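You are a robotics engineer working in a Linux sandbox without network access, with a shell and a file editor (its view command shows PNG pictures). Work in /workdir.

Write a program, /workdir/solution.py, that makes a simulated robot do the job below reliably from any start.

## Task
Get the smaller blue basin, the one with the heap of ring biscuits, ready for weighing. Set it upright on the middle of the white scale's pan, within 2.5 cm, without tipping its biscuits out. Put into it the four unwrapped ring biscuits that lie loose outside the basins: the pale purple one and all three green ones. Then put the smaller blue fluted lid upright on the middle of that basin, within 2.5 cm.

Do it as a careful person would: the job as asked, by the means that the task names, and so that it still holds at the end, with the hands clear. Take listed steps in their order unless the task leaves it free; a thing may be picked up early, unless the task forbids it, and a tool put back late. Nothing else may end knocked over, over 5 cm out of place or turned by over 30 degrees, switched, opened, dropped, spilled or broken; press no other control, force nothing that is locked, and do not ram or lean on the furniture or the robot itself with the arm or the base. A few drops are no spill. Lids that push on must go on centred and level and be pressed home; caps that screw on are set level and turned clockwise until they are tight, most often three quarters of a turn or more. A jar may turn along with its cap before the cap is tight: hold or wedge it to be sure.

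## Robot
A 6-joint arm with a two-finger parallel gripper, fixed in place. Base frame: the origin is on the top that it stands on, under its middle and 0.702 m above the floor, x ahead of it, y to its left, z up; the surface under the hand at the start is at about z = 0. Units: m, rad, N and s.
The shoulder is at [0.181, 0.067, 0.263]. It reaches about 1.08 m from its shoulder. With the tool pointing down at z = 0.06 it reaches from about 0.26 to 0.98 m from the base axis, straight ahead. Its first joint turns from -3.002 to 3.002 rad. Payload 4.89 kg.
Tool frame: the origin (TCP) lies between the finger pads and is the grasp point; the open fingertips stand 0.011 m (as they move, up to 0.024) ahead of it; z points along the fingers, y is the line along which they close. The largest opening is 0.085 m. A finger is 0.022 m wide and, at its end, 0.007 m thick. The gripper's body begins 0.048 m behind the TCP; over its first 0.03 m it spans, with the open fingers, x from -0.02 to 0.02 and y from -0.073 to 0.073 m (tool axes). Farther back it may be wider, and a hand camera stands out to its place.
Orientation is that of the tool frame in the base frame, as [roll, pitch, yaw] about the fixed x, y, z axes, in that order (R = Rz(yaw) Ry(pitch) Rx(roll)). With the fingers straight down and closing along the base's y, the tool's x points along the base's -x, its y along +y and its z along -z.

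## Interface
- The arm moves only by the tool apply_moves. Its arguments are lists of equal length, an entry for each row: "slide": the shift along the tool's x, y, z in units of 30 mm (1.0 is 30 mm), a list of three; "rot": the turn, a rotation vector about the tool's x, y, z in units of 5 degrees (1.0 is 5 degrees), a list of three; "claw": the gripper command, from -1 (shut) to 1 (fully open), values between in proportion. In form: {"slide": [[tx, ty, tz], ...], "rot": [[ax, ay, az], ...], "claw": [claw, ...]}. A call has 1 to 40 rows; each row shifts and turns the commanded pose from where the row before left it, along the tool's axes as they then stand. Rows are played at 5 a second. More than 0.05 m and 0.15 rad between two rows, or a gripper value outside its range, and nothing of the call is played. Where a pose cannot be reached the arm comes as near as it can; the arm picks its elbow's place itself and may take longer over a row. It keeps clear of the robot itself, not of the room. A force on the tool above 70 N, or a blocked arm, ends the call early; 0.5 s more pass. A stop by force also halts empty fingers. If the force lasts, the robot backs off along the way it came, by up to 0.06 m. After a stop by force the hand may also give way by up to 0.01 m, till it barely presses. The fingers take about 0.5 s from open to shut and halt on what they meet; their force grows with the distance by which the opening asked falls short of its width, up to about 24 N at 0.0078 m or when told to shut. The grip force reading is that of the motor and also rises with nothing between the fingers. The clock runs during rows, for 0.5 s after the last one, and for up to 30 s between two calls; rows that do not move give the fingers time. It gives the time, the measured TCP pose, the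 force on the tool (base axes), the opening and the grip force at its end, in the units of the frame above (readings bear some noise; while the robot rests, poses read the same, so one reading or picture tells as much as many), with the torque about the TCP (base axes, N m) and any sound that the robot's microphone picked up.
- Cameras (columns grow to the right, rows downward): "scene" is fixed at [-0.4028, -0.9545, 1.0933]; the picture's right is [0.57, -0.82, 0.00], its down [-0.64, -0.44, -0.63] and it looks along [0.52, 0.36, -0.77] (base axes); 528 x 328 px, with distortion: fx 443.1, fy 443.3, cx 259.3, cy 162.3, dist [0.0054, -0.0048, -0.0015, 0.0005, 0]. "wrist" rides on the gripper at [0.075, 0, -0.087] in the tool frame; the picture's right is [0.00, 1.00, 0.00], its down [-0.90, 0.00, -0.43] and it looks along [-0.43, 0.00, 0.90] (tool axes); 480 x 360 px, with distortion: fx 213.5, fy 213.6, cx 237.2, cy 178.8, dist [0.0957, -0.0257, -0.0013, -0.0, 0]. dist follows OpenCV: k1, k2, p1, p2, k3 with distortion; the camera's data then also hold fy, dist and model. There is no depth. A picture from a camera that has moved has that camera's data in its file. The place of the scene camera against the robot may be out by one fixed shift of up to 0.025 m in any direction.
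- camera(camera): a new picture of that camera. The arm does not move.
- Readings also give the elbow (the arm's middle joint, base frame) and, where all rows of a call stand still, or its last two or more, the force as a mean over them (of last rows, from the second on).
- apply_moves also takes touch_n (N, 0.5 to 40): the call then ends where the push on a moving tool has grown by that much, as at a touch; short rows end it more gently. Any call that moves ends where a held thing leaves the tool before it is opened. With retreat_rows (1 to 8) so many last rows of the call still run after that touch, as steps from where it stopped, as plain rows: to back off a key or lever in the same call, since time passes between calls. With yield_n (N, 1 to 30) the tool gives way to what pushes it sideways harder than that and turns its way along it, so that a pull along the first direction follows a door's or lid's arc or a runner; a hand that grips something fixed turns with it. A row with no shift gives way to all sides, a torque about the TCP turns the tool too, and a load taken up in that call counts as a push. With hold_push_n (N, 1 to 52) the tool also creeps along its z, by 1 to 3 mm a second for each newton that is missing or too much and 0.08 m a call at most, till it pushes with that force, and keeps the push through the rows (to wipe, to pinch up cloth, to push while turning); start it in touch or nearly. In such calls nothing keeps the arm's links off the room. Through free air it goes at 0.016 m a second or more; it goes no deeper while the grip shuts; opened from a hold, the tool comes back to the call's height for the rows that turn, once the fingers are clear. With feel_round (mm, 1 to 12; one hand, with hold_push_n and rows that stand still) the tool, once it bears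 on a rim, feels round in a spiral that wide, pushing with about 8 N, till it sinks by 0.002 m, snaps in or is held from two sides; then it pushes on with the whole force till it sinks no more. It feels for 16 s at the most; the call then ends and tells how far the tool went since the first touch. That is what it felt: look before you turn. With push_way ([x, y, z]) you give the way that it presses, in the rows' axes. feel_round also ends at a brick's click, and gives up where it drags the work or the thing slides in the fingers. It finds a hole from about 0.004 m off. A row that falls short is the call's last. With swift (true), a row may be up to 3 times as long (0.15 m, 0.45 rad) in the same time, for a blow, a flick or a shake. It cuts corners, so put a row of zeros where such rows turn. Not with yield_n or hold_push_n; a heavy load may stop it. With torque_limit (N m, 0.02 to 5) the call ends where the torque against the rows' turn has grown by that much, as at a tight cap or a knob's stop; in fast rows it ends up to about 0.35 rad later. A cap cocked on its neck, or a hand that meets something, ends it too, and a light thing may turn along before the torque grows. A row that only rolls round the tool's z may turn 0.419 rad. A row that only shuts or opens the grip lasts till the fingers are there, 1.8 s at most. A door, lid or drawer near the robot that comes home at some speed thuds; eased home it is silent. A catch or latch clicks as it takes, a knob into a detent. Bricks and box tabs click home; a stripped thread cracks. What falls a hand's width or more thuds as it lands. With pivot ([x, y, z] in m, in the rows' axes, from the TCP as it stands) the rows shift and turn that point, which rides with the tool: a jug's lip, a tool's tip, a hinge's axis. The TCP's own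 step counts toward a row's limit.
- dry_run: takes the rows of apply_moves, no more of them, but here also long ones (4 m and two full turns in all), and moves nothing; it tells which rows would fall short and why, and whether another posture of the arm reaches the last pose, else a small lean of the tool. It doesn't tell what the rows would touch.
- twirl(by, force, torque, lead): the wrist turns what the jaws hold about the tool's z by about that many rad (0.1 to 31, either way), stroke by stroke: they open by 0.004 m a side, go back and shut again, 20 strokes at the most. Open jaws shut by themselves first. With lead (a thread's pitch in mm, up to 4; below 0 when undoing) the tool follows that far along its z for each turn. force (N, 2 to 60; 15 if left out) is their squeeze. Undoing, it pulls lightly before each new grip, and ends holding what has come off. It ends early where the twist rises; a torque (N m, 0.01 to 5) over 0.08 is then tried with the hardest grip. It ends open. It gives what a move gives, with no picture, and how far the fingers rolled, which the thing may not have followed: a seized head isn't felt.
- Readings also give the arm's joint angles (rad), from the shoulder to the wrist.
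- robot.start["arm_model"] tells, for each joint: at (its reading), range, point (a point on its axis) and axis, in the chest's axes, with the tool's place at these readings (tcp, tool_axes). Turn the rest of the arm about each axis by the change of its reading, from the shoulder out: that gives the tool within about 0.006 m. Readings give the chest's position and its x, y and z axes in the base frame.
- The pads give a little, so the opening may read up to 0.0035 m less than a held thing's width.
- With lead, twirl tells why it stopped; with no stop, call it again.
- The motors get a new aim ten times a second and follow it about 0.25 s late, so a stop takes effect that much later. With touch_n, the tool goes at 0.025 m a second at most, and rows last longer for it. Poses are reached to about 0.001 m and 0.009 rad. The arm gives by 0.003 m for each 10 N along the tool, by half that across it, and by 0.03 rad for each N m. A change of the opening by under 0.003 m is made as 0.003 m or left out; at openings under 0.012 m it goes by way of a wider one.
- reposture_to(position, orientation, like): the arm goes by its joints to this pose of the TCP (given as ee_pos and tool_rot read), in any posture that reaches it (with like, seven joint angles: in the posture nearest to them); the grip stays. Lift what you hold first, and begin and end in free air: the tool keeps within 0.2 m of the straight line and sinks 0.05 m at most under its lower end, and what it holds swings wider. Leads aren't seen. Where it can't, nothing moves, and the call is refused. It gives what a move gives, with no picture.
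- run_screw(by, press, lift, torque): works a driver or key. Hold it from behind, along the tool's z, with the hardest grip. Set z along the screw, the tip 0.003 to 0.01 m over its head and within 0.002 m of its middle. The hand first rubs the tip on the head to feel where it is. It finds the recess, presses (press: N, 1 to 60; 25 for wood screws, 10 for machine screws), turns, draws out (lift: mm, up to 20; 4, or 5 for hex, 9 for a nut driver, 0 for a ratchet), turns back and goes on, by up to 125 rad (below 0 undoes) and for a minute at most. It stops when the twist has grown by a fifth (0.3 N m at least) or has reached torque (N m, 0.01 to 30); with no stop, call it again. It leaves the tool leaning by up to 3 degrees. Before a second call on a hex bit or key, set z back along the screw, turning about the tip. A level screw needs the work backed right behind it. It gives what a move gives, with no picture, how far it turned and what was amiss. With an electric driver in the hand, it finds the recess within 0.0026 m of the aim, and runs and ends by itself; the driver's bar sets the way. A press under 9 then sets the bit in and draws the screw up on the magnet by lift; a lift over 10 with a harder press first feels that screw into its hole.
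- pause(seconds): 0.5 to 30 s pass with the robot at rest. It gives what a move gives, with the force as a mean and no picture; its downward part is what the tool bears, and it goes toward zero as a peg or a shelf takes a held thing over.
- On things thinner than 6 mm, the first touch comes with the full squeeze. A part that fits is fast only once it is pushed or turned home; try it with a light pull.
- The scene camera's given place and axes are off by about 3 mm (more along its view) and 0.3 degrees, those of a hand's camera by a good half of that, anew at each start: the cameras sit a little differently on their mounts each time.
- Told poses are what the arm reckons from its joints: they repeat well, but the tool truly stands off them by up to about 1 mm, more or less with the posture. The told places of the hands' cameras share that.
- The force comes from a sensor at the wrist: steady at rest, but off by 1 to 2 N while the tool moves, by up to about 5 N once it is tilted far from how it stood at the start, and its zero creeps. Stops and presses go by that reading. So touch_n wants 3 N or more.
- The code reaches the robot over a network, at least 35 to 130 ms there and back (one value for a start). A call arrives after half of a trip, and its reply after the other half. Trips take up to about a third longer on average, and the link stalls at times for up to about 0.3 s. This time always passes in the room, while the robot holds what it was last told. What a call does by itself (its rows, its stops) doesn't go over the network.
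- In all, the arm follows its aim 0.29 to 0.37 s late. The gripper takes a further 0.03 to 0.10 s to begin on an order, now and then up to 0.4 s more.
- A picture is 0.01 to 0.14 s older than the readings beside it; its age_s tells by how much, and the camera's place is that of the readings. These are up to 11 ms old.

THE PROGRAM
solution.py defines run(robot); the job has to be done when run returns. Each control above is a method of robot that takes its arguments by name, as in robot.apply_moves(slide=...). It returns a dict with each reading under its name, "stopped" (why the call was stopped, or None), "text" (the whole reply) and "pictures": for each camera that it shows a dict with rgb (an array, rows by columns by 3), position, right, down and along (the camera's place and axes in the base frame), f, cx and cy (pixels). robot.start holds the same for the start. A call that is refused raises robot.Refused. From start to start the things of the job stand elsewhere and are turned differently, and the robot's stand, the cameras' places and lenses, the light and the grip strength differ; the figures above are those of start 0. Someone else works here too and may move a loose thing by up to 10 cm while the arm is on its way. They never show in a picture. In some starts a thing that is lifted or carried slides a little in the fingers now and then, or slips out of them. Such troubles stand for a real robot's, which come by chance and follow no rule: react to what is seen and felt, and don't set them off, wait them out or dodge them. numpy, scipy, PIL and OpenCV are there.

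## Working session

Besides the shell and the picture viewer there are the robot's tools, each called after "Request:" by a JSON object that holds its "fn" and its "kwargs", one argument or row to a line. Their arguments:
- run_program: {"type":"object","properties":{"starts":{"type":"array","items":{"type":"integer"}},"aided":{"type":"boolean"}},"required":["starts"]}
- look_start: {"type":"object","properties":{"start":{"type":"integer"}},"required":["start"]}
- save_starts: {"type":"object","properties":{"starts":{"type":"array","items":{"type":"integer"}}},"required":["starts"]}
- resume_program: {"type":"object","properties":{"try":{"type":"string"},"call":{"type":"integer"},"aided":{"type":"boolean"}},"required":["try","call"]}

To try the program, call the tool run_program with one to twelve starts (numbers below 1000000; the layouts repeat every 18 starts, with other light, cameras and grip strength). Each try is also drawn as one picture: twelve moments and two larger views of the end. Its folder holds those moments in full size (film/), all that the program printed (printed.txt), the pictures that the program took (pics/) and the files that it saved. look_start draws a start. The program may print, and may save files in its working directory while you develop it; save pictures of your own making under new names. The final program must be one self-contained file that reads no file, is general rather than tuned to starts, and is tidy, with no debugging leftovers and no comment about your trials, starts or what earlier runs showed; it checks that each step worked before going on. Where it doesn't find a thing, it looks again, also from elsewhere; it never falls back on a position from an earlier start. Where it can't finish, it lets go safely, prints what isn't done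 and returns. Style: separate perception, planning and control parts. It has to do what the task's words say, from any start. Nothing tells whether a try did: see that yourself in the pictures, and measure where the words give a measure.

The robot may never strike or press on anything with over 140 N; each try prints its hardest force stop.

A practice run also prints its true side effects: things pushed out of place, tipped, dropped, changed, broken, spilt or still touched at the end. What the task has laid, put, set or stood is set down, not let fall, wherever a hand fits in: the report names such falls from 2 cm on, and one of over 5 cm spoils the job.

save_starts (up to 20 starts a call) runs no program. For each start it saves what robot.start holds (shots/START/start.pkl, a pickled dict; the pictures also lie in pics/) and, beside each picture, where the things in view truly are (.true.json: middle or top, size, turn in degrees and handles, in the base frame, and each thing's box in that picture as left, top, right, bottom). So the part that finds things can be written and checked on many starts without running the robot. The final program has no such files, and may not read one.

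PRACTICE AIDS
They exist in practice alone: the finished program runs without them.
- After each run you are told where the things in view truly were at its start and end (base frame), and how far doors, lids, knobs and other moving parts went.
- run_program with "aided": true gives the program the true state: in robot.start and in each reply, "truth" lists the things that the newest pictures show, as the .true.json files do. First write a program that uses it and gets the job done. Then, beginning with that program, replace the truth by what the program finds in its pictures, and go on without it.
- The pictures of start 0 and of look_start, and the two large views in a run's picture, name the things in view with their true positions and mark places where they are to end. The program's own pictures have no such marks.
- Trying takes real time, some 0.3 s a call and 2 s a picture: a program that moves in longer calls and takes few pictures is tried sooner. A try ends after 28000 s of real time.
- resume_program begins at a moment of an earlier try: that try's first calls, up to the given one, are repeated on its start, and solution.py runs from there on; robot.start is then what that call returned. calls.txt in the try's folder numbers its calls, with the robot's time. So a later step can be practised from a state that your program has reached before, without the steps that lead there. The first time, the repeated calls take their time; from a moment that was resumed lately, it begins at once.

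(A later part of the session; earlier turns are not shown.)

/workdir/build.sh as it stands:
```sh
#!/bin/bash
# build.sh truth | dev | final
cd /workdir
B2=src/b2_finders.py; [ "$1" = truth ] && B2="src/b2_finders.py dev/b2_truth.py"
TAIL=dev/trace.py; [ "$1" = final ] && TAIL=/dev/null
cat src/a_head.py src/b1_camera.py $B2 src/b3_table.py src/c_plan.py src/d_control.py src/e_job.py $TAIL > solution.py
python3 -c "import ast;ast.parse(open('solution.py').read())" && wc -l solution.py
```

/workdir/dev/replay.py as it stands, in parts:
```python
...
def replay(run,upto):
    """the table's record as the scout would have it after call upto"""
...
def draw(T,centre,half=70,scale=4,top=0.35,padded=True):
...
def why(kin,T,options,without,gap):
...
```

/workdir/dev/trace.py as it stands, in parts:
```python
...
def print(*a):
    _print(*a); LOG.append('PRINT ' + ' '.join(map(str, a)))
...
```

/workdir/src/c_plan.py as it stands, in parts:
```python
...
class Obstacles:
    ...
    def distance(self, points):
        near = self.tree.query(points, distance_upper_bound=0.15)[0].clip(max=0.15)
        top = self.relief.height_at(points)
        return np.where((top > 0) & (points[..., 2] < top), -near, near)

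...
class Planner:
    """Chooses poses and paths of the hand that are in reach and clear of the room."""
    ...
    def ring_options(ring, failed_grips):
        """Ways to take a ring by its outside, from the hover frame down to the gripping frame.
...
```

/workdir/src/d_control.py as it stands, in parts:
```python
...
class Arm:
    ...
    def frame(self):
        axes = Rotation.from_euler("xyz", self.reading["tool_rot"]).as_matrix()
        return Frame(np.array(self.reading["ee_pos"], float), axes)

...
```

```bash
cd /workdir && grep -n -v '^apply\|^dry\|^camera' runs/055_start161/log.txt | cut -c1-220 | head -120; cat dev/trace.py
```

```text
1:1 picture scene ['survey', '_look_at_scene', 'picture']
2:   search scale (2.8s): [ 0.1885 -0.8399  0.043 ] yaw 15.4 tilt 0.0 match 0.97 err [-6.5 -3.9 -0. ] dyaw -0.6
3:   search basin (1.3s): [ 0.4046 -0.45    0.001 ] yaw 135.2 tilt 0.0 match 0.92 err [-9.4 -8.   1. ] dyaw 0.2
4:   search lid (1.2s): [ 0.3626 -0.7701  0.0056] yaw 131.8 tilt 0.0 match 0.87 err [-8.4 -4.1 -0.4] dyaw -0.2
5:   rings (0.7s): g [-0.003 -0.691  0.003] -0.68, g [ 0.205 -0.079  0.003] 1.97, g [ 0.463 -0.575  0.003] 0.18, p [ 0.516 -0.509  0.003] 0.61, g [ 0.646 -0.808  0.003] 2.31, g [ 0.674 -0.599  0.003] 0.61, p [ 0.816 -0.9
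6:3 t=7.7 <lambda>>survey>follow rows=4 p=[0.4269, -0.3224, 0.3998] rpy=[180.0, 0.0, -180.0] F=[0.7, 0.0, -0.9] T=[-0.02, 0.1, 0.0] gap=0.0852 sq=0.0  
7:5 t=11.3 _take_pair>reach>follow rows=14 p=[0.1515, -0.7457, 0.4665] rpy=[180.0, 8.0, 129.0] F=[0.2, 0.4, 0.0] T=[-0.05, 0.04, 0.02] gap=0.0852 sq=0.3  
8:6 picture wrist ['_check', '_take_pair', 'picture']
9:7 t=13.1 _take_pair>go>follow rows=5 p=[0.1047, -0.7831, 0.4674] rpy=[-180.0, 8.0, 129.0] F=[0.5, 0.4, 0.0] T=[-0.07, 0.07, 0.01] gap=0.0852 sq=0.1  
10:8 picture wrist ['_check', '_take_pair', 'picture']
11:   confirm scale (0.5s): [ 0.1979 -0.835   0.043 ] yaw 16.3 tilt 0.0 match 0.98 err [2.9 1.  0. ] dyaw 0.3
12:   search scale (0.5s): [ 0.1979 -0.835   0.043 ] yaw 16.3 tilt 0.0 match 0.98 err [2.9 1.  0. ] dyaw 0.3
13:   confirm lid (0.3s): [ 0.3741 -0.7633  0.0071] yaw 131.7 tilt 0.0 match 0.89 err [3.1 2.7 1.1] dyaw -0.3
14:   search lid (0.4s): [ 0.3741 -0.7633  0.0071] yaw 131.7 tilt 0.0 match 0.89 err [3.1 2.7 1.1] dyaw -0.3
15:   rings (0.9s): g [-0.189 -1.01   0.011] 2.72, p [-1.650e-01 -1.312e+00  1.000e-03] 1.86, p [-1.250e-01 -1.283e+00  1.000e-03] 1.67, g [-0.12  -1.412  0.009] 1.49, p [-0.103 -1.101  0.037] 2.44, g [-0.069 -1.037  0.0
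16:10 t=17.4 _take_pair>reach>follow rows=7 p=[0.0472, -0.7285, 0.3994] rpy=[-180.0, -12.0, 115.0] F=[1.0, 0.6, 0.3] T=[-0.09, 0.16, 0.04] gap=0.0852 sq=0.1  
17:11 picture wrist ['_overview', '_take_pair', 'picture']
18:12 t=19.2 _take_pair>go>follow rows=5 p=[-0.0071, -0.7526, 0.399] rpy=[-180.0, -12.0, 115.0] F=[0.1, 0.4, 0.2] T=[-0.06, 0.04, 0.0] gap=0.0852 sq=0.1  
19:13 picture wrist ['_overview', '_take_pair', 'picture']
20:   rings (0.8s): p [-0.248 -1.009 -0.002] 2.66, g [-0.19  -1.013  0.003] 3.30, p [ 0.001 -0.927  0.018] 1.82, p [ 0.007 -1.032  0.047] 1.72, g [ 0.008 -0.688  0.011] -1.72, g [ 0.074 -0.959  0.012] 1.64, p [ 0.085 -1.
21:15 t=22.5 _take_pair>reach>follow rows=7 p=[-0.0528, -0.6621, 0.5497] rpy=[180.0, -13.0, 138.0] F=[0.1, 0.5, -1.1] T=[-0.04, 0.06, 0.03] gap=0.0852 sq=0.0  
22:16 picture wrist ['_overview', '_take_pair', 'picture']
23:17 t=24.3 _take_pair>go>follow rows=5 p=[-0.0125, -0.6172, 0.5481] rpy=[180.0, -12.0, 138.0] F=[0.1, 0.2, 0.5] T=[-0.04, 0.02, 0.01] gap=0.0852 sq=0.0  
24:18 picture wrist ['_overview', '_take_pair', 'picture']
25:   confirm basin (0.4s): [ 0.4148 -0.4376  0.0058] yaw 135.8 tilt 0.0 match 0.93 err [0.8 4.4 5.8] dyaw 0.8
26:   search basin (0.4s): [ 0.4148 -0.4376  0.0058] yaw 135.8 tilt 0.0 match 0.93 err [0.8 4.4 5.8] dyaw 0.8
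27:   rings (0.8s): p [-0.598 -0.802  0.013] 1.71, p [-0.579 -0.908  0.003] 1.80, g [-0.498 -1.085  0.003] 1.95, p [-0.485 -0.995  0.001] 2.07, p [-0.44  -1.11   0.003] 1.88, p [-0.436 -1.172  0.003] 1.93, p [-0.39  -1.1
28:20 t=28.1 _take_pair>reach>follow rows=7 p=[-0.0381, -0.5462, 0.5494] rpy=[-180.0, -13.0, 164.0] F=[0.4, 1.0, -0.1] T=[-0.14, 0.07, 0.04] gap=0.0852 sq=0.1  
29:21 picture wrist ['_overview', '_take_pair', 'picture']
30:22 t=29.9 _take_pair>go>follow rows=5 p=[-0.0215, -0.489, 0.5486] rpy=[-180.0, -13.0, 164.0] F=[0.3, 0.0, -0.2] T=[-0.01, 0.05, 0.01] gap=0.0852 sq=0.0  
31:23 picture wrist ['_overview', '_take_pair', 'picture']
32:   rings (0.9s): p [-0.484 -0.993  0.003] 2.07, p [-0.268 -1.046  0.003] 3.19, p [-0.101 -1.101  0.033] 2.41, p [-0.042 -1.092  0.024] 1.49, p [-0.006 -1.113  0.004] 1.92, p [ 0.002 -0.927  0.014] 1.64, g [ 0.008 -0.6
33:25 t=34.7 _take_pair>reach>follow rows=14 p=[0.4441, -0.499, 0.3998] rpy=[-180.0, -12.0, 158.0] F=[-0.1, 0.8, 0.1] T=[-0.12, 0.01, 0.04] gap=0.0852 sq=0.1  
34:26 picture wrist ['_overview', '_take_pair', 'picture']
35:27 t=36.5 _take_pair>go>follow rows=5 p=[0.4666, -0.443, 0.3992] rpy=[-180.0, -13.0, 157.0] F=[-0.2, 0.5, -0.7] T=[-0.08, -0.02, 0.02] gap=0.0852 sq=0.1  
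36:28 picture wrist ['_overview', '_take_pair', 'picture']
37:   confirm basin (0.3s): [ 0.4165 -0.4394  0.007 ] yaw 135.3 tilt 0.0 match 0.96 err [2.5 2.6 7. ] dyaw 0.3
38:   search basin (0.4s): [ 0.4165 -0.4394  0.007 ] yaw 135.3 tilt 0.0 match 0.96 err [2.5 2.6 7. ] dyaw 0.3
39:   confirm lid (0.3s): [ 0.3741 -0.7652  0.0062] yaw 131.8 tilt 0.0 match 0.86 err [3.1 0.8 0.2] dyaw -0.2
40:   search lid (0.3s): [ 0.3741 -0.7652  0.0062] yaw 131.8 tilt 0.0 match 0.86 err [3.1 0.8 0.2] dyaw -0.2
41:   rings (0.7s): g [ 0.475 -0.566  0.004] -0.66, p [ 0.528 -0.499  0.004] -0.34, g [ 0.69  -0.59   0.003] -0.01
42:30 t=40.4 _take_pair>reach>follow rows=6 p=[0.5894, -0.5392, 0.4231] rpy=[180.0, 7.0, 166.0] F=[0.1, 0.4, 0.0] T=[-0.07, 0.03, 0.0] gap=0.0852 sq=0.0  
43:31 picture wrist ['_overview', '_take_pair', 'picture']
44:32 t=42.1 _take_pair>go>follow rows=5 p=[0.5755, -0.5975, 0.4242] rpy=[180.0, 8.0, 166.0] F=[0.6, 1.0, -0.2] T=[-0.13, 0.1, 0.0] gap=0.0852 sq=0.1  
45:33 picture wrist ['_overview', '_take_pair', 'picture']
46:   rings (1.0s): g [ 0.474 -0.567  0.002] -0.93, p [ 0.527 -0.5    0.003] -0.70, g [ 0.689 -0.591  0.002] -0.69
47:35 t=47.0 _take_pair>reach>follow rows=14 p=[0.4305, -0.7384, 0.399] rpy=[180.0, -12.0, -128.0] F=[-0.1, 1.0, 0.8] T=[-0.13, -0.01, 0.05] gap=0.0852 sq=0.2  
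48:36 picture wrist ['_overview', '_take_pair', 'picture']
49:37 t=48.8 _take_pair>go>follow rows=5 p=[0.3832, -0.7019, 0.3984] rpy=[180.0, -13.0, -127.0] F=[0.6, 0.4, -0.2] T=[-0.06, 0.08, 0.0] gap=0.0852 sq=0.1  
50:38 picture wrist ['_overview', '_take_pair', 'picture']
51:   confirm lid (0.4s): [ 0.371  -0.7639  0.0067] yaw 131.9 tilt 0.0 match 0.91 err [-0.   2.1  0.7] dyaw -0.1
52:   search lid (0.5s): [ 0.371  -0.7639  0.0067] yaw 131.9 tilt 0.0 match 0.91 err [-0.   2.1  0.7] dyaw -0.1
53:   rings (0.9s): g [-0.    -0.687  0.005] -1.02, g [ 0.471 -0.566  0.005] -0.37, p [ 0.526 -0.498  0.001] 0.04, g [ 0.596 -0.465 -0.009] 2.04, g [ 0.664 -0.799 -0.01 ] 1.74, g [ 0.68  -0.594  0.014] 0.19
54:40 t=53.8 _take_pair>reach>follow rows=11 p=[0.4721, -0.4206, 0.177] rpy=[180.0, -12.0, -141.0] F=[-0.2, 0.8, 0.2] T=[-0.11, -0.04, 0.05] gap=0.0852 sq=0.1  
55:41 picture wrist ['_check', '_take_pair', 'picture']
56:42 t=55.4 _take_pair>go>follow rows=4 p=[0.4455, -0.3889, 0.1755] rpy=[-180.0, -12.0, -141.0] F=[0.4, -0.3, 0.5] T=[0.04, 0.04, 0.0] gap=0.0852 sq=0.0  
57:43 picture wrist ['_check', '_take_pair', 'picture']
58:   confirm basin (0.4s): [ 0.4157 -0.4385  0.003 ] yaw 135.2 tilt 0.0 match 0.94 err [1.7 3.5 3. ] dyaw 0.2
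59:   search basin (0.4s): [ 0.4157 -0.4385  0.003 ] yaw 135.2 tilt 0.0 match 0.94 err [1.7 3.5 3. ] dyaw 0.2
60:44 t=57.5 set_basin_on_scale>set_basin_on_scale>open rows=2 p=[0.4456, -0.389, 0.1754] rpy=[-180.0, -12.0, -141.0] F=[0.7, -0.2, 0.2] T=[0.02, 0.08, 0.0] gap=0.0417 sq=0.0  
61:46 t=60.2 set_basin_on_scale>reach>follow rows=9 p=[0.4848, -0.5066, 0.1065] rpy=[145.0, 0.0, -134.0] F=[-0.3, 1.2, 0.9] T=[-0.16, -0.04, 0.06] gap=0.0417 sq=0.0  
62:47 picture wrist ['_take', 'glance', 'picture']
63:   confirm basin (0.3s): [ 0.4145 -0.442   0.004 ] yaw 135.2 tilt 0.0 match 0.97 err [0.5 0.  4. ] dyaw 0.2
64:48 t=62.0 _take>go>follow rows=4 p=[0.4717, -0.4984, 0.0828] rpy=[145.0, 0.0, -135.0] F=[1.0, 1.4, -0.1] T=[-0.12, 0.16, 0.14] gap=0.0417 sq=0.0  
65:49 t=64.3 set_basin_on_scale>_take>feel_toward rows=8 p=[0.4589, -0.4854, 0.0581] rpy=[145.0, -0.0, -135.0] F=[0.6, 1.0, -0.6] T=[-0.06, 0.16, 0.11] gap=0.0417 sq=0.1  
66:50 t=65.8 set_basin_on_scale>_take>grip_firmly rows=2 p=[0.4589, -0.4853, 0.0581] rpy=[145.0, -0.0, -135.0] F=[0.6, 1.1, -0.5] T=[-0.02, 0.21, 0.13] gap=0.0147 sq=28.7  
67:51 t=67.5 carry_>carry>follow rows=5 p=[0.4589, -0.4852, 0.0865] rpy=[145.0, -0.0, -135.0] F=[-0.6, 1.1, -2.3] T=[-0.08, -0.01, 0.02] gap=0.0147 sq=28.9  
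68:53 t=70.3 carry_>carry>follow rows=5 p=[0.4255, -0.4828, 0.0861] rpy=[147.0, -2.0, -139.0] F=[-0.3, 0.5, -1.6] T=[-0.05, -0.01, 0.02] gap=0.0147 sq=28.7  
69:54 t=72.2 carry_>carry>follow rows=6 p=[0.3942, -0.4794, 0.1071] rpy=[149.0, -3.0, -144.0] F=[0.4, 0.3, -1.6] T=[-0.04, 0.06, 0.03] gap=0.0147 sq=28.9  
70:55 t=74.3 carry_>carry>follow rows=7 p=[0.3367, -0.4821, 0.1063] rpy=[153.0, -4.0, -153.0] F=[0.8, 0.2, -1.4] T=[-0.03, 0.12, 0.03] gap=0.0147 sq=29.1  
71:56 t=76.4 carry_>carry>follow rows=7 p=[0.2852, -0.4896, 0.1061] rpy=[156.0, -4.0, -162.0] F=[1.1, 0.7, -1.2] T=[-0.13, 0.15, 0.07] gap=0.0147 sq=28.7  
72:57 t=78.7 carry_>carry>follow rows=8 p=[0.2208, -0.5104, 0.1165] rpy=[161.0, -3.0, -177.0] F=[0.1, 0.7, -1.2] T=[-0.14, 0.06, 0.01] gap=0.0147 sq=28.8  
73:58 t=80.6 carry_>carry>follow rows=6 p=[0.1875, -0.5326, 0.1368] rpy=[162.0, -1.0, 173.0] F=[0.7, 1.2, -0.6] T=[-0.24, 0.14, 0.04] gap=0.0147 sq=29.5  
74:59 t=82.5 carry_>carry>follow rows=6 p=[0.1604, -0.5605, 0.1361] rpy=[162.0, 0.0, 163.0] F=[0.1, 1.1, -1.5] T=[-0.19, 0.07, -0.04] gap=0.0147 sq=29.1  
75:60 t=84.6 carry_>carry>follow rows=7 p=[0.1309, -0.614, 0.1368] rpy=[160.0, 3.0, 149.0] F=[0.1, 0.7, -1.8] T=[-0.12, 0.06, -0.03] gap=0.0147 sq=28.4  
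76:61 t=86.7 carry_>carry>follow rows=7 p=[0.1203, -0.6567, 0.1132] rpy=[158.0, 4.0, 139.0] F=[0.6, 0.9, -1.6] T=[-0.16, 0.14, -0.02] gap=0.0147 sq=28.6  
77:62 t=88.8 carry_>carry>follow rows=7 p=[0.1178, -0.705, 0.1271] rpy=[155.0, 4.0, 129.0] F=[-0.2, 1.1, -1.8] T=[-0.15, 0.04, -0.06] gap=0.0147 sq=29.0  
78:63 t=90.5 carry_>carry>follow rows=5 p=[0.1177, -0.7314, 0.1263] rpy=[153.0, 4.0, 124.0] F=[-0.3, 1.6, -1.3] T=[-0.22, 0.06, -0.1] gap=0.0147 sq=28.6  
79:64 t=92.6 carry_>carry>follow rows=7 p=[0.1253, -0.7894, 0.1266] rpy=[149.0, 3.0, 115.0] F=[0.7, 0.2, -1.9] T=[-0.04, 0.16, 0.02] gap=0.0147 sq=28.7  
80:65 t=95.0 carry_>carry>follow rows=8 p=[0.1372, -0.853, 0.125] rpy=[145.0, -0.0, 106.0] F=[0.6, 0.9, -1.0] T=[-0.12, 0.2, -0.05] gap=0.0147 sq=28.7  
81:PRINT FAULT sag_basin 28/28 at [ 0.137 -0.853  0.125]
82:66 t=96.7 _carry_to>reach>carry_ rows=2 p=[0.1372, -0.853, 0.1251] rpy=[145.0, -0.0, 106.0] F=[0.4, 1.0, -0.2] T=[-0.1, 0.11, -0.05] gap=0.0141 sq=0.8  
83:67 t=98.0 _carry_to>reach>carry_ rows=2 p=[0.1372, -0.853, 0.1255] rpy=[144.0, 0.0, 106.0] F=[1.7, 1.3, 1.6] T=[-0.02, -0.25, -0.12] gap=0.0135 sq=28.4  
84:68 t=99.5 carry_>carry>follow rows=4 p=[0.1376, -0.8519, 0.1261] rpy=[145.0, 0.0, 106.0] F=[-0.6, 0.4, 3.8] T=[0.1, -0.45, -0.08] gap=0.0135 sq=28.8  
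85:PRINT Looking again, as what is held has slid in the fingers.
86:69 t=101.2 _carry_to_rest>go>follow rows=5 p=[0.1385, -0.8526, 0.1649] rpy=[145.0, -0.0, 106.0] F=[0.3, 1.0, -1.8] T=[-0.11, 0.12, -0.07] gap=0.012 sq=28.7  
87:71 t=102.8 carry_>carry>follow rows=4 p=[0.1378, -0.8526, 0.1573] rpy=[145.0, 0.0, 107.0] F=[-0.2, 1.2, -0.9] T=[-0.16, 0.11, -0.09] gap=0.012 sq=29.2  
88:72 t=104.9 let_go>_lower>feel_toward rows=40 p=[0.1379, -0.8522, 0.1374] rpy=[145.0, 0.0, 107.0] F=[0.6, 0.5, -0.3] T=[-0.03, 0.1, -0.04] gap=0.012 sq=28.9 stopped in row 7: the force on the tool changed by as much as
89:73 t=106.2 _draw_back>_release>open rows=2 p=[0.1378, -0.8523, 0.1373] rpy=[145.0, -0.0, 107.0] F=[-0.1, 0.9, 0.1] T=[-0.11, 0.09, -0.06] gap=0.042 sq=0.4  
90:74 t=107.7 _draw_back>go>follow rows=4 p=[0.1104, -0.86, 0.1782] rpy=[145.0, 0.0, 107.0] F=[0.6, 0.5, -0.3] T=[-0.04, 0.08, -0.03] gap=0.042 sq=0.1  
91:76 t=112.9 _take_pair>reach>follow rows=20 p=[0.255, -0.8458, 0.2523] rpy=[180.0, -12.0, -171.0] F=[0.5, 0.9, 0.0] T=[-0.15, 0.07, 0.06] gap=0.042 sq=0.1  
92:77 picture wrist ['_check', '_take_pair', 'picture']
93:78 t=114.5 _take_pair>go>follow rows=4 p=[0.2482, -0.8059, 0.2524] rpy=[180.0, -12.0, -171.0] F=[0.2, -0.1, 0.0] T=[0.02, 0.02, 0.02] gap=0.042 sq=0.0  
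94:79 picture wrist ['_check', '_take_pair', 'picture']
95:   confirm basin (0.3s): None (true [ 0.188 -0.837  0.043])
96:   search basin (3.3s): [ 0.1898 -0.8344  0.047 ] yaw 16.9 tilt 0.0 match 0.84 err [1.8 2.6 4. ] dyaw -0.1
97:81 t=120.6 _take_pair>reach>follow rows=8 p=[0.0517, -0.7131, 0.1738] rpy=[-180.0, -12.0, 175.0] F=[0.6, 0.7, 0.3] T=[-0.09, 0.08, 0.04] gap=0.042 sq=0.2  
98:82 picture wrist ['_check_ring', '_take_pair', 'picture']
99:83 t=122.2 _take_pair>go>follow rows=4 p=[0.0557, -0.6717, 0.1744] rpy=[180.0, -13.0, 175.0] F=[0.0, 0.4, -0.2] T=[-0.06, 0.0, 0.04] gap=0.042 sq=0.0  
100:84 picture wrist ['_check_ring', '_take_pair', 'picture']
101:   rings (0.5s): p [-0.    -0.941  0.003] 2.64, p [ 0.    -0.94   0.003] 2.22, g [ 0.006 -0.687  0.009] -1.67, g [ 0.075 -0.967  0.003] 2.03
102:85 t=124.2 take_ring>take_ring>open rows=2 p=[0.0556, -0.6717, 0.1742] rpy=[180.0, -13.0, 175.0] F=[0.0, 0.6, -0.2] T=[-0.09, 0.0, 0.05] gap=0.0561 sq=0.1  
103:PRINT Looking again, as there is no clear way for the arm.
104:86 t=125.8 _draw_back>_release>open rows=2 p=[0.0556, -0.6717, 0.1742] rpy=[180.0, -13.0, 175.0] F=[0.1, 0.5, -0.1] T=[-0.06, 0.03, 0.05] gap=0.0681 sq=0.1  
105:87 t=127.3 _draw_back>go>follow rows=4 p=[0.0672, -0.6723, 0.2232] rpy=[180.0, -13.0, 175.0] F=[-0.1, 0.5, -0.4] T=[-0.07, 0.02, 0.03] gap=0.0681 sq=0.1  
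106:89 t=129.8 _take_pair>reach>follow rows=8 p=[0.2412, -0.8051, 0.2161] rpy=[-180.0, -13.0, -171.0] F=[-0.1, 1.1, 0.7] T=[-0.14, -0.02, 0.04] gap=0.0681 sq=0.1  
107:90 picture wrist ['_check', '_take_pair', 'picture']
108:91 t=131.4 _take_pair>go>follow rows=4 p=[0.2462, -0.8469, 0.216] rpy=[-180.0, -13.0, -171.0] F=[0.3, 1.2, 0.2] T=[-0.15, 0.04, 0.06] gap=0.0681 sq=0.0  
109:92 picture wrist ['_check', '_take_pair', 'picture']
110:   confirm basin (0.3s): [ 0.1896 -0.8345  0.0466] yaw 16.9 tilt 0.0 match 0.87 err [1.6 2.5 3.6] dyaw -0.1
111:   search basin (0.4s): [ 0.1896 -0.8345  0.0466] yaw 16.9 tilt 0.0 match 0.87 err [1.6 2.5 3.6] dyaw -0.1
112:94 t=134.6 _take_pair>reach>follow rows=8 p=[0.0587, -0.7113, 0.1779] rpy=[-180.0, -12.0, 175.0] F=[0.6, 0.8, -0.5] T=[-0.11, 0.1, 0.03] gap=0.0681 sq=0.0  
113:95 picture wrist ['_check_ring', '_take_pair', 'picture']
114:96 t=136.2 _take_pair>go>follow rows=4 p=[0.062, -0.6702, 0.1777] rpy=[180.0, -13.0, 175.0] F=[1.0, 1.2, 0.0] T=[-0.17, 0.13, 0.08] gap=0.0681 sq=0.0  
115:97 picture wrist ['_check_ring', '_take_pair', 'picture']
116:   rings (0.4s): p [-0.    -0.941  0.003] 2.51, g [ 0.006 -0.687  0.009] -1.80, g [ 0.074 -0.967  0.003] 1.81
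117:98 t=138.3 take_ring>take_ring>open rows=2 p=[0.062, -0.6702, 0.1778] rpy=[180.0, -13.0, 175.0] F=[0.7, 1.3, 0.4] T=[-0.18, 0.08, 0.08] gap=0.0561 sq=0.1  
118:PRINT Looking again, as there is no clear way for the arm.
119:99 t=139.8 _draw_back>_release>open rows=2 p=[0.062, -0.6702, 0.1778] rpy=[180.0, -13.0, 175.0] F=[0.8, 1.6, 0.2] T=[-0.22, 0.1, 0.09] gap=0.0681 sq=0.0  
120:100 t=141.3 _draw_back>go>follow rows=4 p=[0.0732, -0.6715, 0.227] rpy=[180.0, -13.0, 175.0] F=[-0.3, 0.0, -0.2] T=[0.01, -0.03, -0.01] gap=0.0681 sq=0.1  


# ---- development wrapper (not part of the final program) ----
import pickle, time, traceback
NAMES = {"basin": "small serving basin", "lid": "small fluted lid", "scale": "scale pan"}
def true_frame(shape, truth):
    for t in truth or []:
        if t['name'] == NAMES[shape.name]:
            if 'top' in t:
                return Frame.level(t['top'], np.radians(t['yaw']))
            return Frame.level([*t['centre'][:2], t['foot_top_z'][0]], np.radians(t['yaw']))
LOG = []
class Spy:
    def __init__(self, robot):
        self.robot = robot; self.start = robot.start; self.Refused = robot.Refused; self.n = 0; self.last = robot.start
    def apply_moves(self, **k):
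        r = self.last = self.robot.apply_moves(**k); self.n += 1
        who = [f.name for f in traceback.extract_stack()[:-1] if f.name not in ('_play', '_set_fingers', '_grip', 'run', 'carry_out', '<module>')][-3:]
        LOG.append(f"{self.n} t={r['time']:.1f} {'>'.join(who)} rows={len(k['slide'])} p={np.round(r['ee_pos'],4).tolist()} rpy={np.round(np.degrees(r['tool_rot'])).tolist()} F={r['force']} T={r['wrist_torque']} gap={r['finger_gap']} sq={r['finger_force']} {r['stopped'] or ''} {r.get('sound','')}")
        return r
    def dry_run(self, **k):
        r = self.robot.dry_run(**k); self.n += 1
        if 'every row is in reach' not in r['text']: LOG.append(f"{self.n} DRY {r['text'][:300]}")
        return r
    def camera(self, camera):
        r = self.robot.camera(camera=camera); self.n += 1
        self.truth = r.get('truth')
        who = [f.name for f in traceback.extract_stack()[:-2]][-3:]
        pickle.dump(dict(picture=r['pictures'][camera], camera=camera, truth=self.truth, gap=self.last['finger_gap'], who=who,
                         ee_pos=self.last['ee_pos'], tool_rot=self.last['tool_rot']), open(f'p{self.n:03d}.pkl', 'wb'))
        LOG.append(f"{self.n} picture {camera} {who}")
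        return r
_picture = Arm.picture
def picture(self, camera="wrist"):
    p = _picture(self, camera); p.truth = self.robot.truth; return p
Arm.picture = picture
def _logged(method):
    def wrapper(self, pictures, *a, **k):
        t0 = time.process_time(); f = method(self, pictures, *a, **k); t = true_frame(self.shape, getattr(pictures[-1], 'truth', None))
        text = f"   {method.__name__} {self.shape.name} ({time.process_time()-t0:.1f}s): " + (f"{np.round(f.origin,4)} yaw {np.degrees(f.yaw):.1f} tilt {np.degrees(f.tilt):.1f} match {self._match(pictures, f, 0):.2f}" if f else "None")
        if f and t: text += f" err {np.round(1000*(f.origin-t.origin),1)} dyaw {np.degrees(wrapped(f.yaw-t.yaw,np.pi)):.1f}"
        elif t: text += f" (true {t.origin})"
        LOG.append(text); return f
    return wrapper
Finder.confirm = _logged(Finder.confirm); Finder.search = _logged(Finder.search)
_find_rings = find_rings
def find_rings(pictures, *a, **k):
    t0 = time.process_time(); found = _find_rings(pictures, *a, **k)
    LOG.append(f"   rings ({time.process_time()-t0:.1f}s): " + ', '.join(f"{r.colour[0]} {np.round(r.frame.origin,3)} {r.doubt:.2f}" for r in found)); return found
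_print = print
def print(*a):
    _print(*a); LOG.append('PRINT ' + ' '.join(map(str, a)))
_run = run
def run(robot):
    spy = Spy(robot)
    try:
        _run(spy)
    finally:
        open('log.txt', 'w').write('\n'.join(LOG) + '\n')
        _print('calls', spy.n, 'time', spy.last['time'], 'cpu', round(time.process_time(), 1))
```

View /workdir/runs/055_start161/film.png

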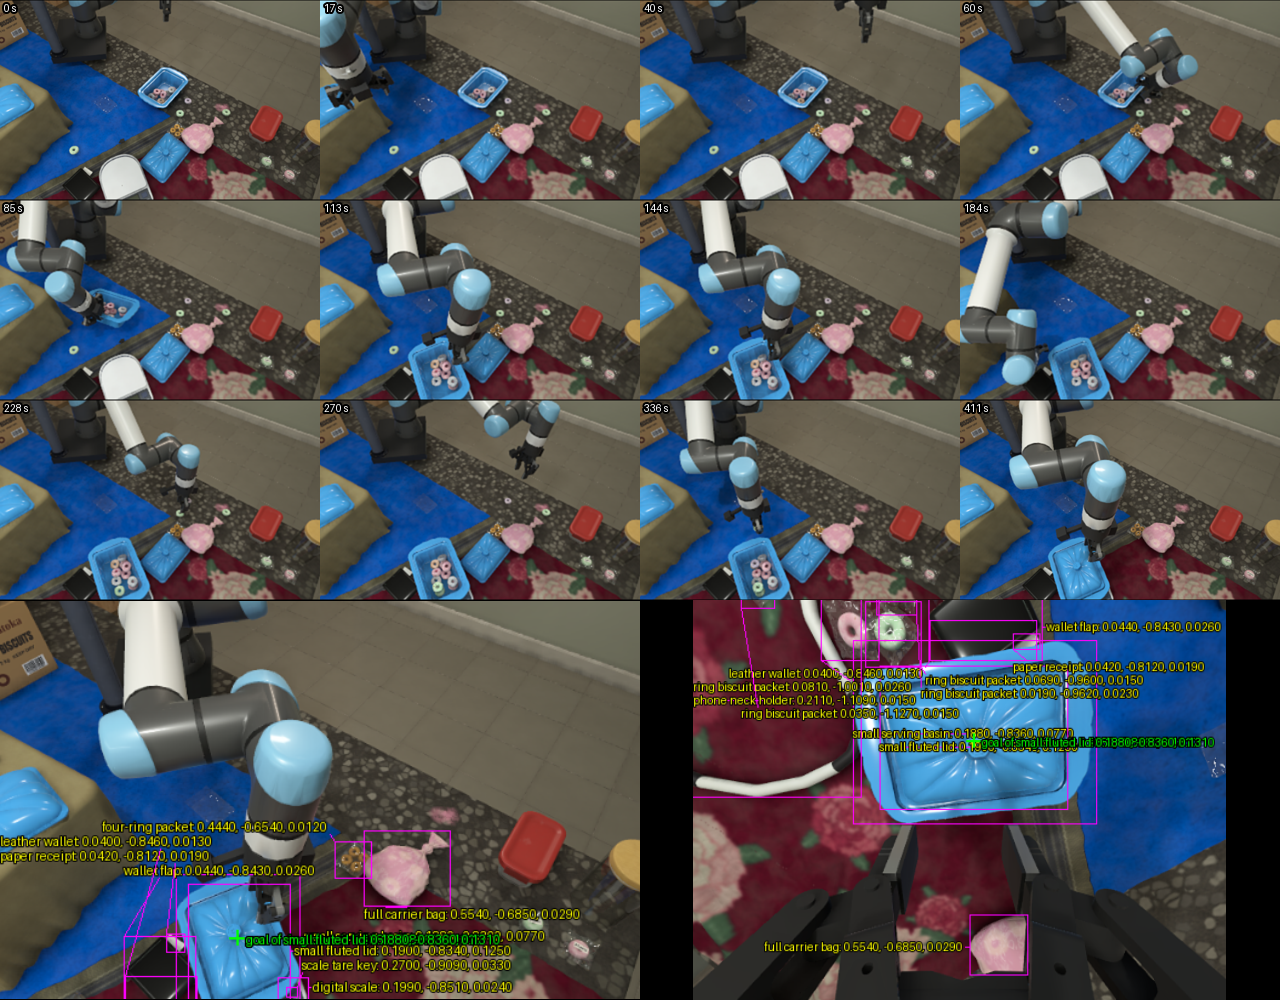

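```bash
cd /workdir && sed -n 120,175p runs/055_start161/log.txt | cut -c1-200; echo; for d in runs/0[3-5]*; do n=$(grep -c 'no clear way' $d/log.txt 2>/dev/null); [ "${n:-0}" != 0 ] && echo $d $n; done; cat dev/replay.py
```

```text
100 t=141.3 _draw_back>go>follow rows=4 p=[0.0732, -0.6715, 0.227] rpy=[180.0, -13.0, 175.0] F=[-0.3, 0.0, -0.2] T=[0.01, -0.03, -0.01] gap=0.0681 sq=0.1  
102 t=143.6 _take_pair>reach>follow rows=7 p=[0.2402, -0.8049, 0.2155] rpy=[-180.0, -12.0, -171.0] F=[0.2, 1.1, 0.7] T=[-0.16, 0.02, 0.04] gap=0.0681 sq=0.1  
103 picture wrist ['_check', '_take_pair', 'picture']
104 t=145.2 _take_pair>go>follow rows=4 p=[0.2465, -0.8464, 0.2154] rpy=[180.0, -12.0, -171.0] F=[-0.1, 1.3, 0.7] T=[-0.18, -0.01, 0.05] gap=0.0681 sq=0.2  
105 picture wrist ['_check', '_take_pair', 'picture']
   confirm basin (0.3s): [ 0.1894 -0.8344  0.0465] yaw 16.8 tilt 0.0 match 0.85 err [1.4 2.6 3.5] dyaw -0.2
   search basin (0.4s): [ 0.1894 -0.8344  0.0465] yaw 16.8 tilt 0.0 match 0.85 err [1.4 2.6 3.5] dyaw -0.2
107 t=148.4 _take_pair>reach>follow rows=8 p=[0.0588, -0.7111, 0.1781] rpy=[-180.0, -13.0, 175.0] F=[-0.1, 0.8, -0.3] T=[-0.09, 0.0, 0.04] gap=0.0681 sq=0.0  
108 picture wrist ['_check_ring', '_take_pair', 'picture']
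109 t=150.0 _take_pair>go>follow rows=4 p=[0.0623, -0.6713, 0.1782] rpy=[-180.0, -13.0, 175.0] F=[0.4, -0.7, 0.2] T=[0.1, 0.04, -0.01] gap=0.0681 sq=0.1  
110 picture wrist ['_check_ring', '_take_pair', 'picture']
   rings (0.4s): p [-0.    -0.941  0.003] 2.45, g [ 0.006 -0.687  0.009] -1.74, p [ 0.012 -0.955  0.003] 3.37, g [ 0.074 -0.967  0.003] 1.99
111 t=152.0 take_ring>take_ring>open rows=2 p=[0.0623, -0.6713, 0.1781] rpy=[-180.0, -12.0, 175.0] F=[0.2, -0.1, 0.3] T=[0.0, 0.01, 0.01] gap=0.0561 sq=0.2  
PRINT Looking again, as there is no clear way for the arm.
112 t=153.6 _draw_back>_release>open rows=2 p=[0.0623, -0.6713, 0.1781] rpy=[-180.0, -12.0, 175.0] F=[0.1, -0.2, 0.5] T=[0.02, 0.0, 0.01] gap=0.0681 sq=0.0  
113 t=155.1 _draw_back>go>follow rows=4 p=[0.0729, -0.6716, 0.227] rpy=[-180.0, -12.0, 175.0] F=[0.4, 0.6, 0.0] T=[-0.09, 0.07, 0.03] gap=0.0681 sq=0.0  
115 t=157.4 _take_pair>reach>follow rows=7 p=[0.2406, -0.8054, 0.2143] rpy=[180.0, -12.0, -171.0] F=[-0.1, 1.2, 0.6] T=[-0.17, -0.02, 0.06] gap=0.0681 sq=0.0  
116 picture wrist ['_check', '_take_pair', 'picture']
117 t=159.0 _take_pair>go>follow rows=4 p=[0.2461, -0.8457, 0.216] rpy=[-180.0, -13.0, -171.0] F=[-0.4, 1.2, 0.1] T=[-0.18, -0.05, 0.06] gap=0.0681 sq=0.1  
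118 picture wrist ['_check', '_take_pair', 'picture']
   confirm basin (0.3s): [ 0.1895 -0.8345  0.0467] yaw 16.9 tilt 0.0 match 0.85 err [1.5 2.5 3.7] dyaw -0.1
   search basin (0.4s): [ 0.1895 -0.8345  0.0467] yaw 16.9 tilt 0.0 match 0.85 err [1.5 2.5 3.7] dyaw -0.1
120 t=162.2 _take_pair>reach>follow rows=8 p=[0.0596, -0.712, 0.178] rpy=[180.0, -12.0, 175.0] F=[0.6, 1.0, -0.7] T=[-0.11, 0.11, 0.06] gap=0.0681 sq=0.1  
121 picture wrist ['_check_ring', '_take_pair', 'picture']
122 t=163.8 _take_pair>go>follow rows=4 p=[0.062, -0.6702, 0.1776] rpy=[-180.0, -12.0, 175.0] F=[0.8, 1.5, 0.2] T=[-0.21, 0.11, 0.08] gap=0.0681 sq=0.1  
123 picture wrist ['_check_ring', '_take_pair', 'picture']
   rings (0.4s): p [-0.    -0.94   0.003] 2.50, p [ 0.    -0.94   0.003] 2.19, g [ 0.006 -0.687  0.01 ] -1.84, g [ 0.075 -0.967  0.003] 1.72
124 t=165.8 take_ring>take_ring>open rows=2 p=[0.0621, -0.6703, 0.1775] rpy=[-180.0, -12.0, 175.0] F=[0.7, 1.5, 0.3] T=[-0.21, 0.09, 0.07] gap=0.0561 sq=0.1  
PRINT Looking again, as there is no clear way for the arm.
125 t=167.3 _draw_back>_release>open rows=2 p=[0.0621, -0.6703, 0.1775] rpy=[-180.0, -12.0, 175.0] F=[0.9, 1.5, 0.4] T=[-0.21, 0.11, 0.08] gap=0.0681 sq=0.0  
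126 t=168.9 _draw_back>go>follow rows=4 p=[0.0725, -0.6714, 0.2271] rpy=[-180.0, -12.0, 175.0] F=[0.2, 1.3, -0.6] T=[-0.19, 0.05, 0.04] gap=0.0681 sq=0.0  
128 t=171.2 _take_pair>reach>follow rows=7 p=[0.2411, -0.8048, 0.2153] rpy=[180.0, -13.0, -171.0] F=[0.2, 0.6, 0.0] T=[-0.08, 0.02, 0.03] gap=0.0681 sq=0.0  
129 picture wrist ['_check', '_take_pair', 'picture']
130 t=172.7 _take_pair>go>follow rows=4 p=[0.2464, -0.8461, 0.2157] rpy=[-180.0, -12.0, -171.0] F=[0.6, 1.1, 1.2] T=[-0.16, 0.06, 0.05] gap=0.0681 sq=0.1  
131 picture wrist ['_check', '_take_pair', 'picture']
   confirm basin (0.3s): [ 0.1896 -0.8345  0.0466] yaw 16.9 tilt 0.0 match 0.85 err [1.6 2.5 3.6] dyaw -0.1
   search basin (0.4s): [ 0.1896 -0.8345  0.0466] yaw 16.9 tilt 0.0 match 0.85 err [1.6 2.5 3.6] dyaw -0.1
133 t=176.0 _take_pair>reach>follow rows=8 p=[0.0593, -0.7116, 0.1788] rpy=[-180.0, -12.0, 175.0] F=[0.0, 1.0, -0.2] T=[-0.13, 0.0, 0.05] gap=0.0681 sq=0.2  
134 picture wrist ['_check_ring', '_take_pair', 'picture']
135 t=177.6 _take_pair>go>follow rows=4 p=[0.0621, -0.6705, 0.1788] rpy=[180.0, -12.0, 176.0] F=[0.7, 0.8, 0.1] T=[-0.11, 0.09, 0.03] gap=0.0681 sq=0.1  
136 picture wrist ['_check_ring', '_take_pair', 'picture']
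   rings (0.4s): p [-0.    -0.941  0.003] 2.71, g [ 0.006 -0.687  0.012] -1.74, p [ 0.008 -0.961  0.003] 3.10, g [ 0.075 -0.967  0.003] 1.87
137 t=179.6 take_ring>take_ring>open rows=2 p=[0.0622, -0.6705, 0.1787] rpy=[180.0, -12.0, 176.0] F=[0.6, 0.7, 0.0] T=[-0.1, 0.08, 0.03] gap=0.0561 sq=0.0  
139 t=184.0 take_ring>reach>follow rows=17 p=[0.0146, -0.7237, 0.0789] rpy=[180.0, -38.0, 105.0] F=[0.5, 1.8, -0.8] T=[-0.1, 0.14, 0.08] gap=0.0561 sq=0.1  
140 picture wrist ['take_ring', 'glance_at_ring', 'picture']
   rings (0.2s): g [ 0.007 -0.69   0.012] -1.26
141 t=185.8 take_ring>go>follow rows=4 p=[0.0129, -0.7081, 0.0549] rpy=[-180.0, -38.0, 105.0] F=[0.8, 0.5, -0.1] T=[0.0, 0.17, 0.06] gap=0.0561 sq=0.0  
142 t=189.3 take_ring>take_ring>feel_toward rows=14 p=[0.0065, -0.6891, 0.0292] rpy=[-180.0, -38.0, 105.0] F=[0.5, 1.3, -0.3] T=[-0.08, 0.12, 0.05] gap=0.0561 sq=0.1  
143 t=190.8 take_ring>go>follow rows=4 p=[0.0073, -0.6917, 0.0324] rpy=[-180.0, -38.0, 105.0] F=[1.1, 1.8, -0.6] T=[-0.11, 0.22, 0.12] gap=0.0561 sq=0.1  
144 t=192.1 take_ring>take_ring>grip_gently rows=2 p=[0.0073, -0.6916, 0.0322] rpy=[-180.0, -38.0, 105.0] F=[1.3, 1.8, -0.5] T=[-0.12, 0.23, 0.13] gap=0.0372 sq=10.2  
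145 t=193.8 lay_ring_in_basin>go>follow rows=5 p=[0.0073, -0.6915, 0.0602] rpy=[-180.0, -38.0, 105.0] F=[0.0, 1.0, -1.4] T=[0.04, 0.1, 0.0] gap=0.0372 sq=9.7  
147 t=196.1 carry_>carry>follow rows=6 p=[0.0525, -0.6898, 0.1051] rpy=[173.0, -32.0, 117.0] F=[0.2, 0.6, 0.0] T=[-0.04, 0.09, 0.01] gap=0.0372 sq=10.5  
148 t=198.2 carry_>carry>follow rows=7 p=[0.1217, -0.7021, 0.1698] rpy=[168.0, -20.0, 138.0] F=[0.0, 0.9, -1.3] T=[-0.04, 0.05, 0.0] gap=0.0372 sq=10.7  
149 t=200.3 carry_>carry>follow rows=7 p=[0.1639, -0.7389, 0.1704] rpy=[170.0, -8.0, 157.0] F=[-0.3, 0.2, -0.6] T=[0.0, 0.0, -0.01] gap=0.0372 sq=10.3  
150 t=202.4 carry_>carry>follow rows=7 p=[0.1806, -0.7977, 0.1528] rpy=[177.0, -1.0, 177.0] F=[0.6, 1.0, 0.5] T=[-0.14, 0.1, 0.03] gap=0.0372 sq=10.9  
151 t=204.5 carry_>carry>follow rows=7 p=[0.1688, -0.8802, 0.1683] rpy=[-173.0, 0.0, -163.0] F=[-0.1, 0.7, 0.1] T=[-0.11, -0.01, 0.01] gap=0.0372 sq=10.3  

runs/052_start134 23
runs/053_start161 1
runs/054_start165 20
runs/055_start161 4
import sys; sys.path.insert(0,'/workdir/dev')
from data import *
import solution as S
def replay(run,upto):
    """the table's record as the scout would have it after call upto"""
    k=int(run.split('start')[1]); kin=Kinematics(pickle.load(open(f'/workdir/shots/{k%18}/start.pkl','rb')))
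    T=Table(); sc=Scout(None,Planner(kin),None,T)
    for g in groups(run):
        if g[0].n>upto: break
        if len(g)==2:
            for sh in (SCALE,BASIN,LID):
                f=true_frame(sh,g[1].truth)
                if f and (g[0].who[0]=='_check' or sh not in T.places): T.note(sh,f)
            if g[0].camera.origin[2]>0.42 or g[0].who[0]=='_check_ring': sc._note_rings(g)
            pts,noise=stereo_points(*g); T.absorb(g[0],pts,noise)
            if g[0].who[0]=='_check' and BASIN in T.places and g[0].shows(T.places[BASIN].origin): T.heap=Heap.seen(T.places[BASIN],g[0],pts,noise)
        elif g[0].cam=='scene':
            for sh in (SCALE,BASIN,LID):
                f=true_frame(sh,g[0].truth)
                if f and sh not in T.places: T.note(sh,f)
        last=g[-1]
    return kin,T,Frame(np.array(last.d['ee_pos']),Rotation.from_euler('xyz',last.d['tool_rot']).as_matrix())
def draw(T,centre,half=70,scale=4,top=0.35,padded=True):
    H=(T.relief.padded() if padded else T.relief).heights; c=T.relief._cells(centre); sl=np.s_[c[0]-half:c[0]+half,c[1]-half:c[1]+half]
    im=cv2.applyColorMap((H[sl]/top*255).clip(0,255).astype(np.uint8),cv2.COLORMAP_TURBO); u=np.isinf(T.relief.noise[sl]); im[u]=im[u]//2+60
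    im=cv2.resize(im,None,fx=scale,fy=scale,interpolation=0)
    px=lambda q:(int(((q[1]+1.3)/.005-c[1]+half)*scale),int(((q[0]+1.3)/.005-c[0]+half)*scale))
    for sh,f in T.places.items():
        for q in sh.edge(f): cv2.circle(im,px(q),1,(255,255,255),-1)
    cv2.circle(im,px(centre),int(0.018/.005*scale),(255,0,255),1)
    return im
def why(kin,T,options,without,gap):
    pl=Planner(kin); ob=Obstacles(T.relief.padded(),T.solids(*without)); balls=hand_balls(gap); out=[]
    for c,frames in options:
        P=np.array([kin.encode(f) for f in frames]); ok,roll,links=kin.solve(P)
        hand=P[:,None,:3]+balls[:,:3]@kin.axes(P).transpose(0,2,1)
        h=ob.distance(hand)-balls[:,3]; l=ob.distance(links)-LINK_RADIUS-0.015
        out.append(dict(cost=c,ok=ok,roll=roll.round(1),hand=h.min(1).round(3),hb=h.argmin(1),link=l.min(1).round(3),lb=l.argmin(1),swing=kin.swing(links[:,1]).round(2),room=min(h.min(),l.min()) if ok.all() else -9,P=P))
    return out
```

```bash
cd /workdir && cat dev/data.py | head -40; ./build.sh dev >/dev/null; cat > dev/t161.py <<'E'
import sys; sys.path.insert(0,'/workdir/dev')
from replay import *
ims=[]
for upto in (85,124,137):
    kin,T,here=replay('055_start161',upto) if False else replay('runs/055_start161',upto)
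    ring=min(T.rings,key=lambda r:r.distance(np.array([0.006,-0.687,0])))
    print(upto,ring.frame.origin)
    ims.append(draw(T,ring.frame.origin))
    opts=Planner.ring_options(ring.frame,[])
    w=why(kin,T,opts,[ring],0.056)
    w.sort(key=lambda d:-d['room'])
    for d in w[:6]: print({k:(v if k!='P' else np.degrees(v[-1,3:]).round()) for k,v in d.items()})
cv2.imwrite('view/t161.png',np.hstack(ims))
E
python3 dev/t161.py
```

```text
import sys, glob, pickle, json, numpy as np, cv2
sys.path.insert(0,'/workdir')
from solution import *
def load(f):
    d=pickle.load(open(f,'rb')); p=Picture(d['picture'], d['gap'] if d['camera']=='wrist' else None)
    p.truth=d['truth']; p.who=d['who']; p.d=d; p.n=int(f[-7:-4]); p.name=f.replace('/workdir/','').replace('runs/','')[:-4]; p.cam=d['camera']; return p
def shots(ks=range(18),cams=('scene','wrist')):
    for k in ks:
        s=pickle.load(open(f'/workdir/shots/{k}/start.pkl','rb'))
        for c in cams:
            p=Picture(s['pictures'][c], s['finger_gap'] if c=='wrist' else None)
            p.truth=json.load(open(f'/workdir/shots/{k}/pics/000_{c}.true.json'))['things']; p.name=f'shot{k}{c[0]}'; p.cam=c; p.who=['shot',c,'']
            yield p
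def groups(pattern):
    for d in sorted(glob.glob('/workdir/runs/'+pattern)):
        ps=[load(f) for f in sorted(glob.glob(d+'/p*.pkl'))]; i=0
        while i<len(ps):
            n=2 if ps[i].who[1] in('_scan','_take_pair') and i+1<len(ps) and ps[i+1].n==ps[i].n+2 else 1
            if ps[i].truth is not None: yield ps[i:i+n]
            i+=n
def montage(ims, cols):
    h=max(i.shape[0] for i in ims); w=max(i.shape[1] for i in ims)
    M=np.zeros(((len(ims)+cols-1)//cols*h,cols*w,3),np.uint8)
    for k,i in enumerate(ims): M[k//cols*h:k//cols*h+i.shape[0],k%cols*w:k%cols*w+i.shape[1]]=i
    return M
def crop(p,c,half=0.045,n=96):
    u=np.linspace(-half,half,n); P=np.stack(np.broadcast_arrays(c[0]+u[:,None],c[1]+u[None],c[2]),-1)
    return cv2.remap(p.rgb,p.project(P).astype(np.float32),None,cv2.INTER_CUBIC)[:,:,::-1].copy()Traceback (most recent call last):
  File "/workdir/dev/t161.py", line 5, in <module>
    kin,T,here=replay('055_start161',upto) if False else replay('runs/055_start161',upto)
                                                         ~~~~~~^^^^^^^^^^^^^^^^^^^^^^^^^^
  File "/workdir/dev/replay.py", line 22, in replay
    return kin,T,Frame(np.array(last.d['ee_pos']),Rotation.from_euler('xyz',last.d['tool_rot']).as_matrix())
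                                ^^^^
UnboundLocalError: cannot access local variable 'last' where it is not associated with a value
```

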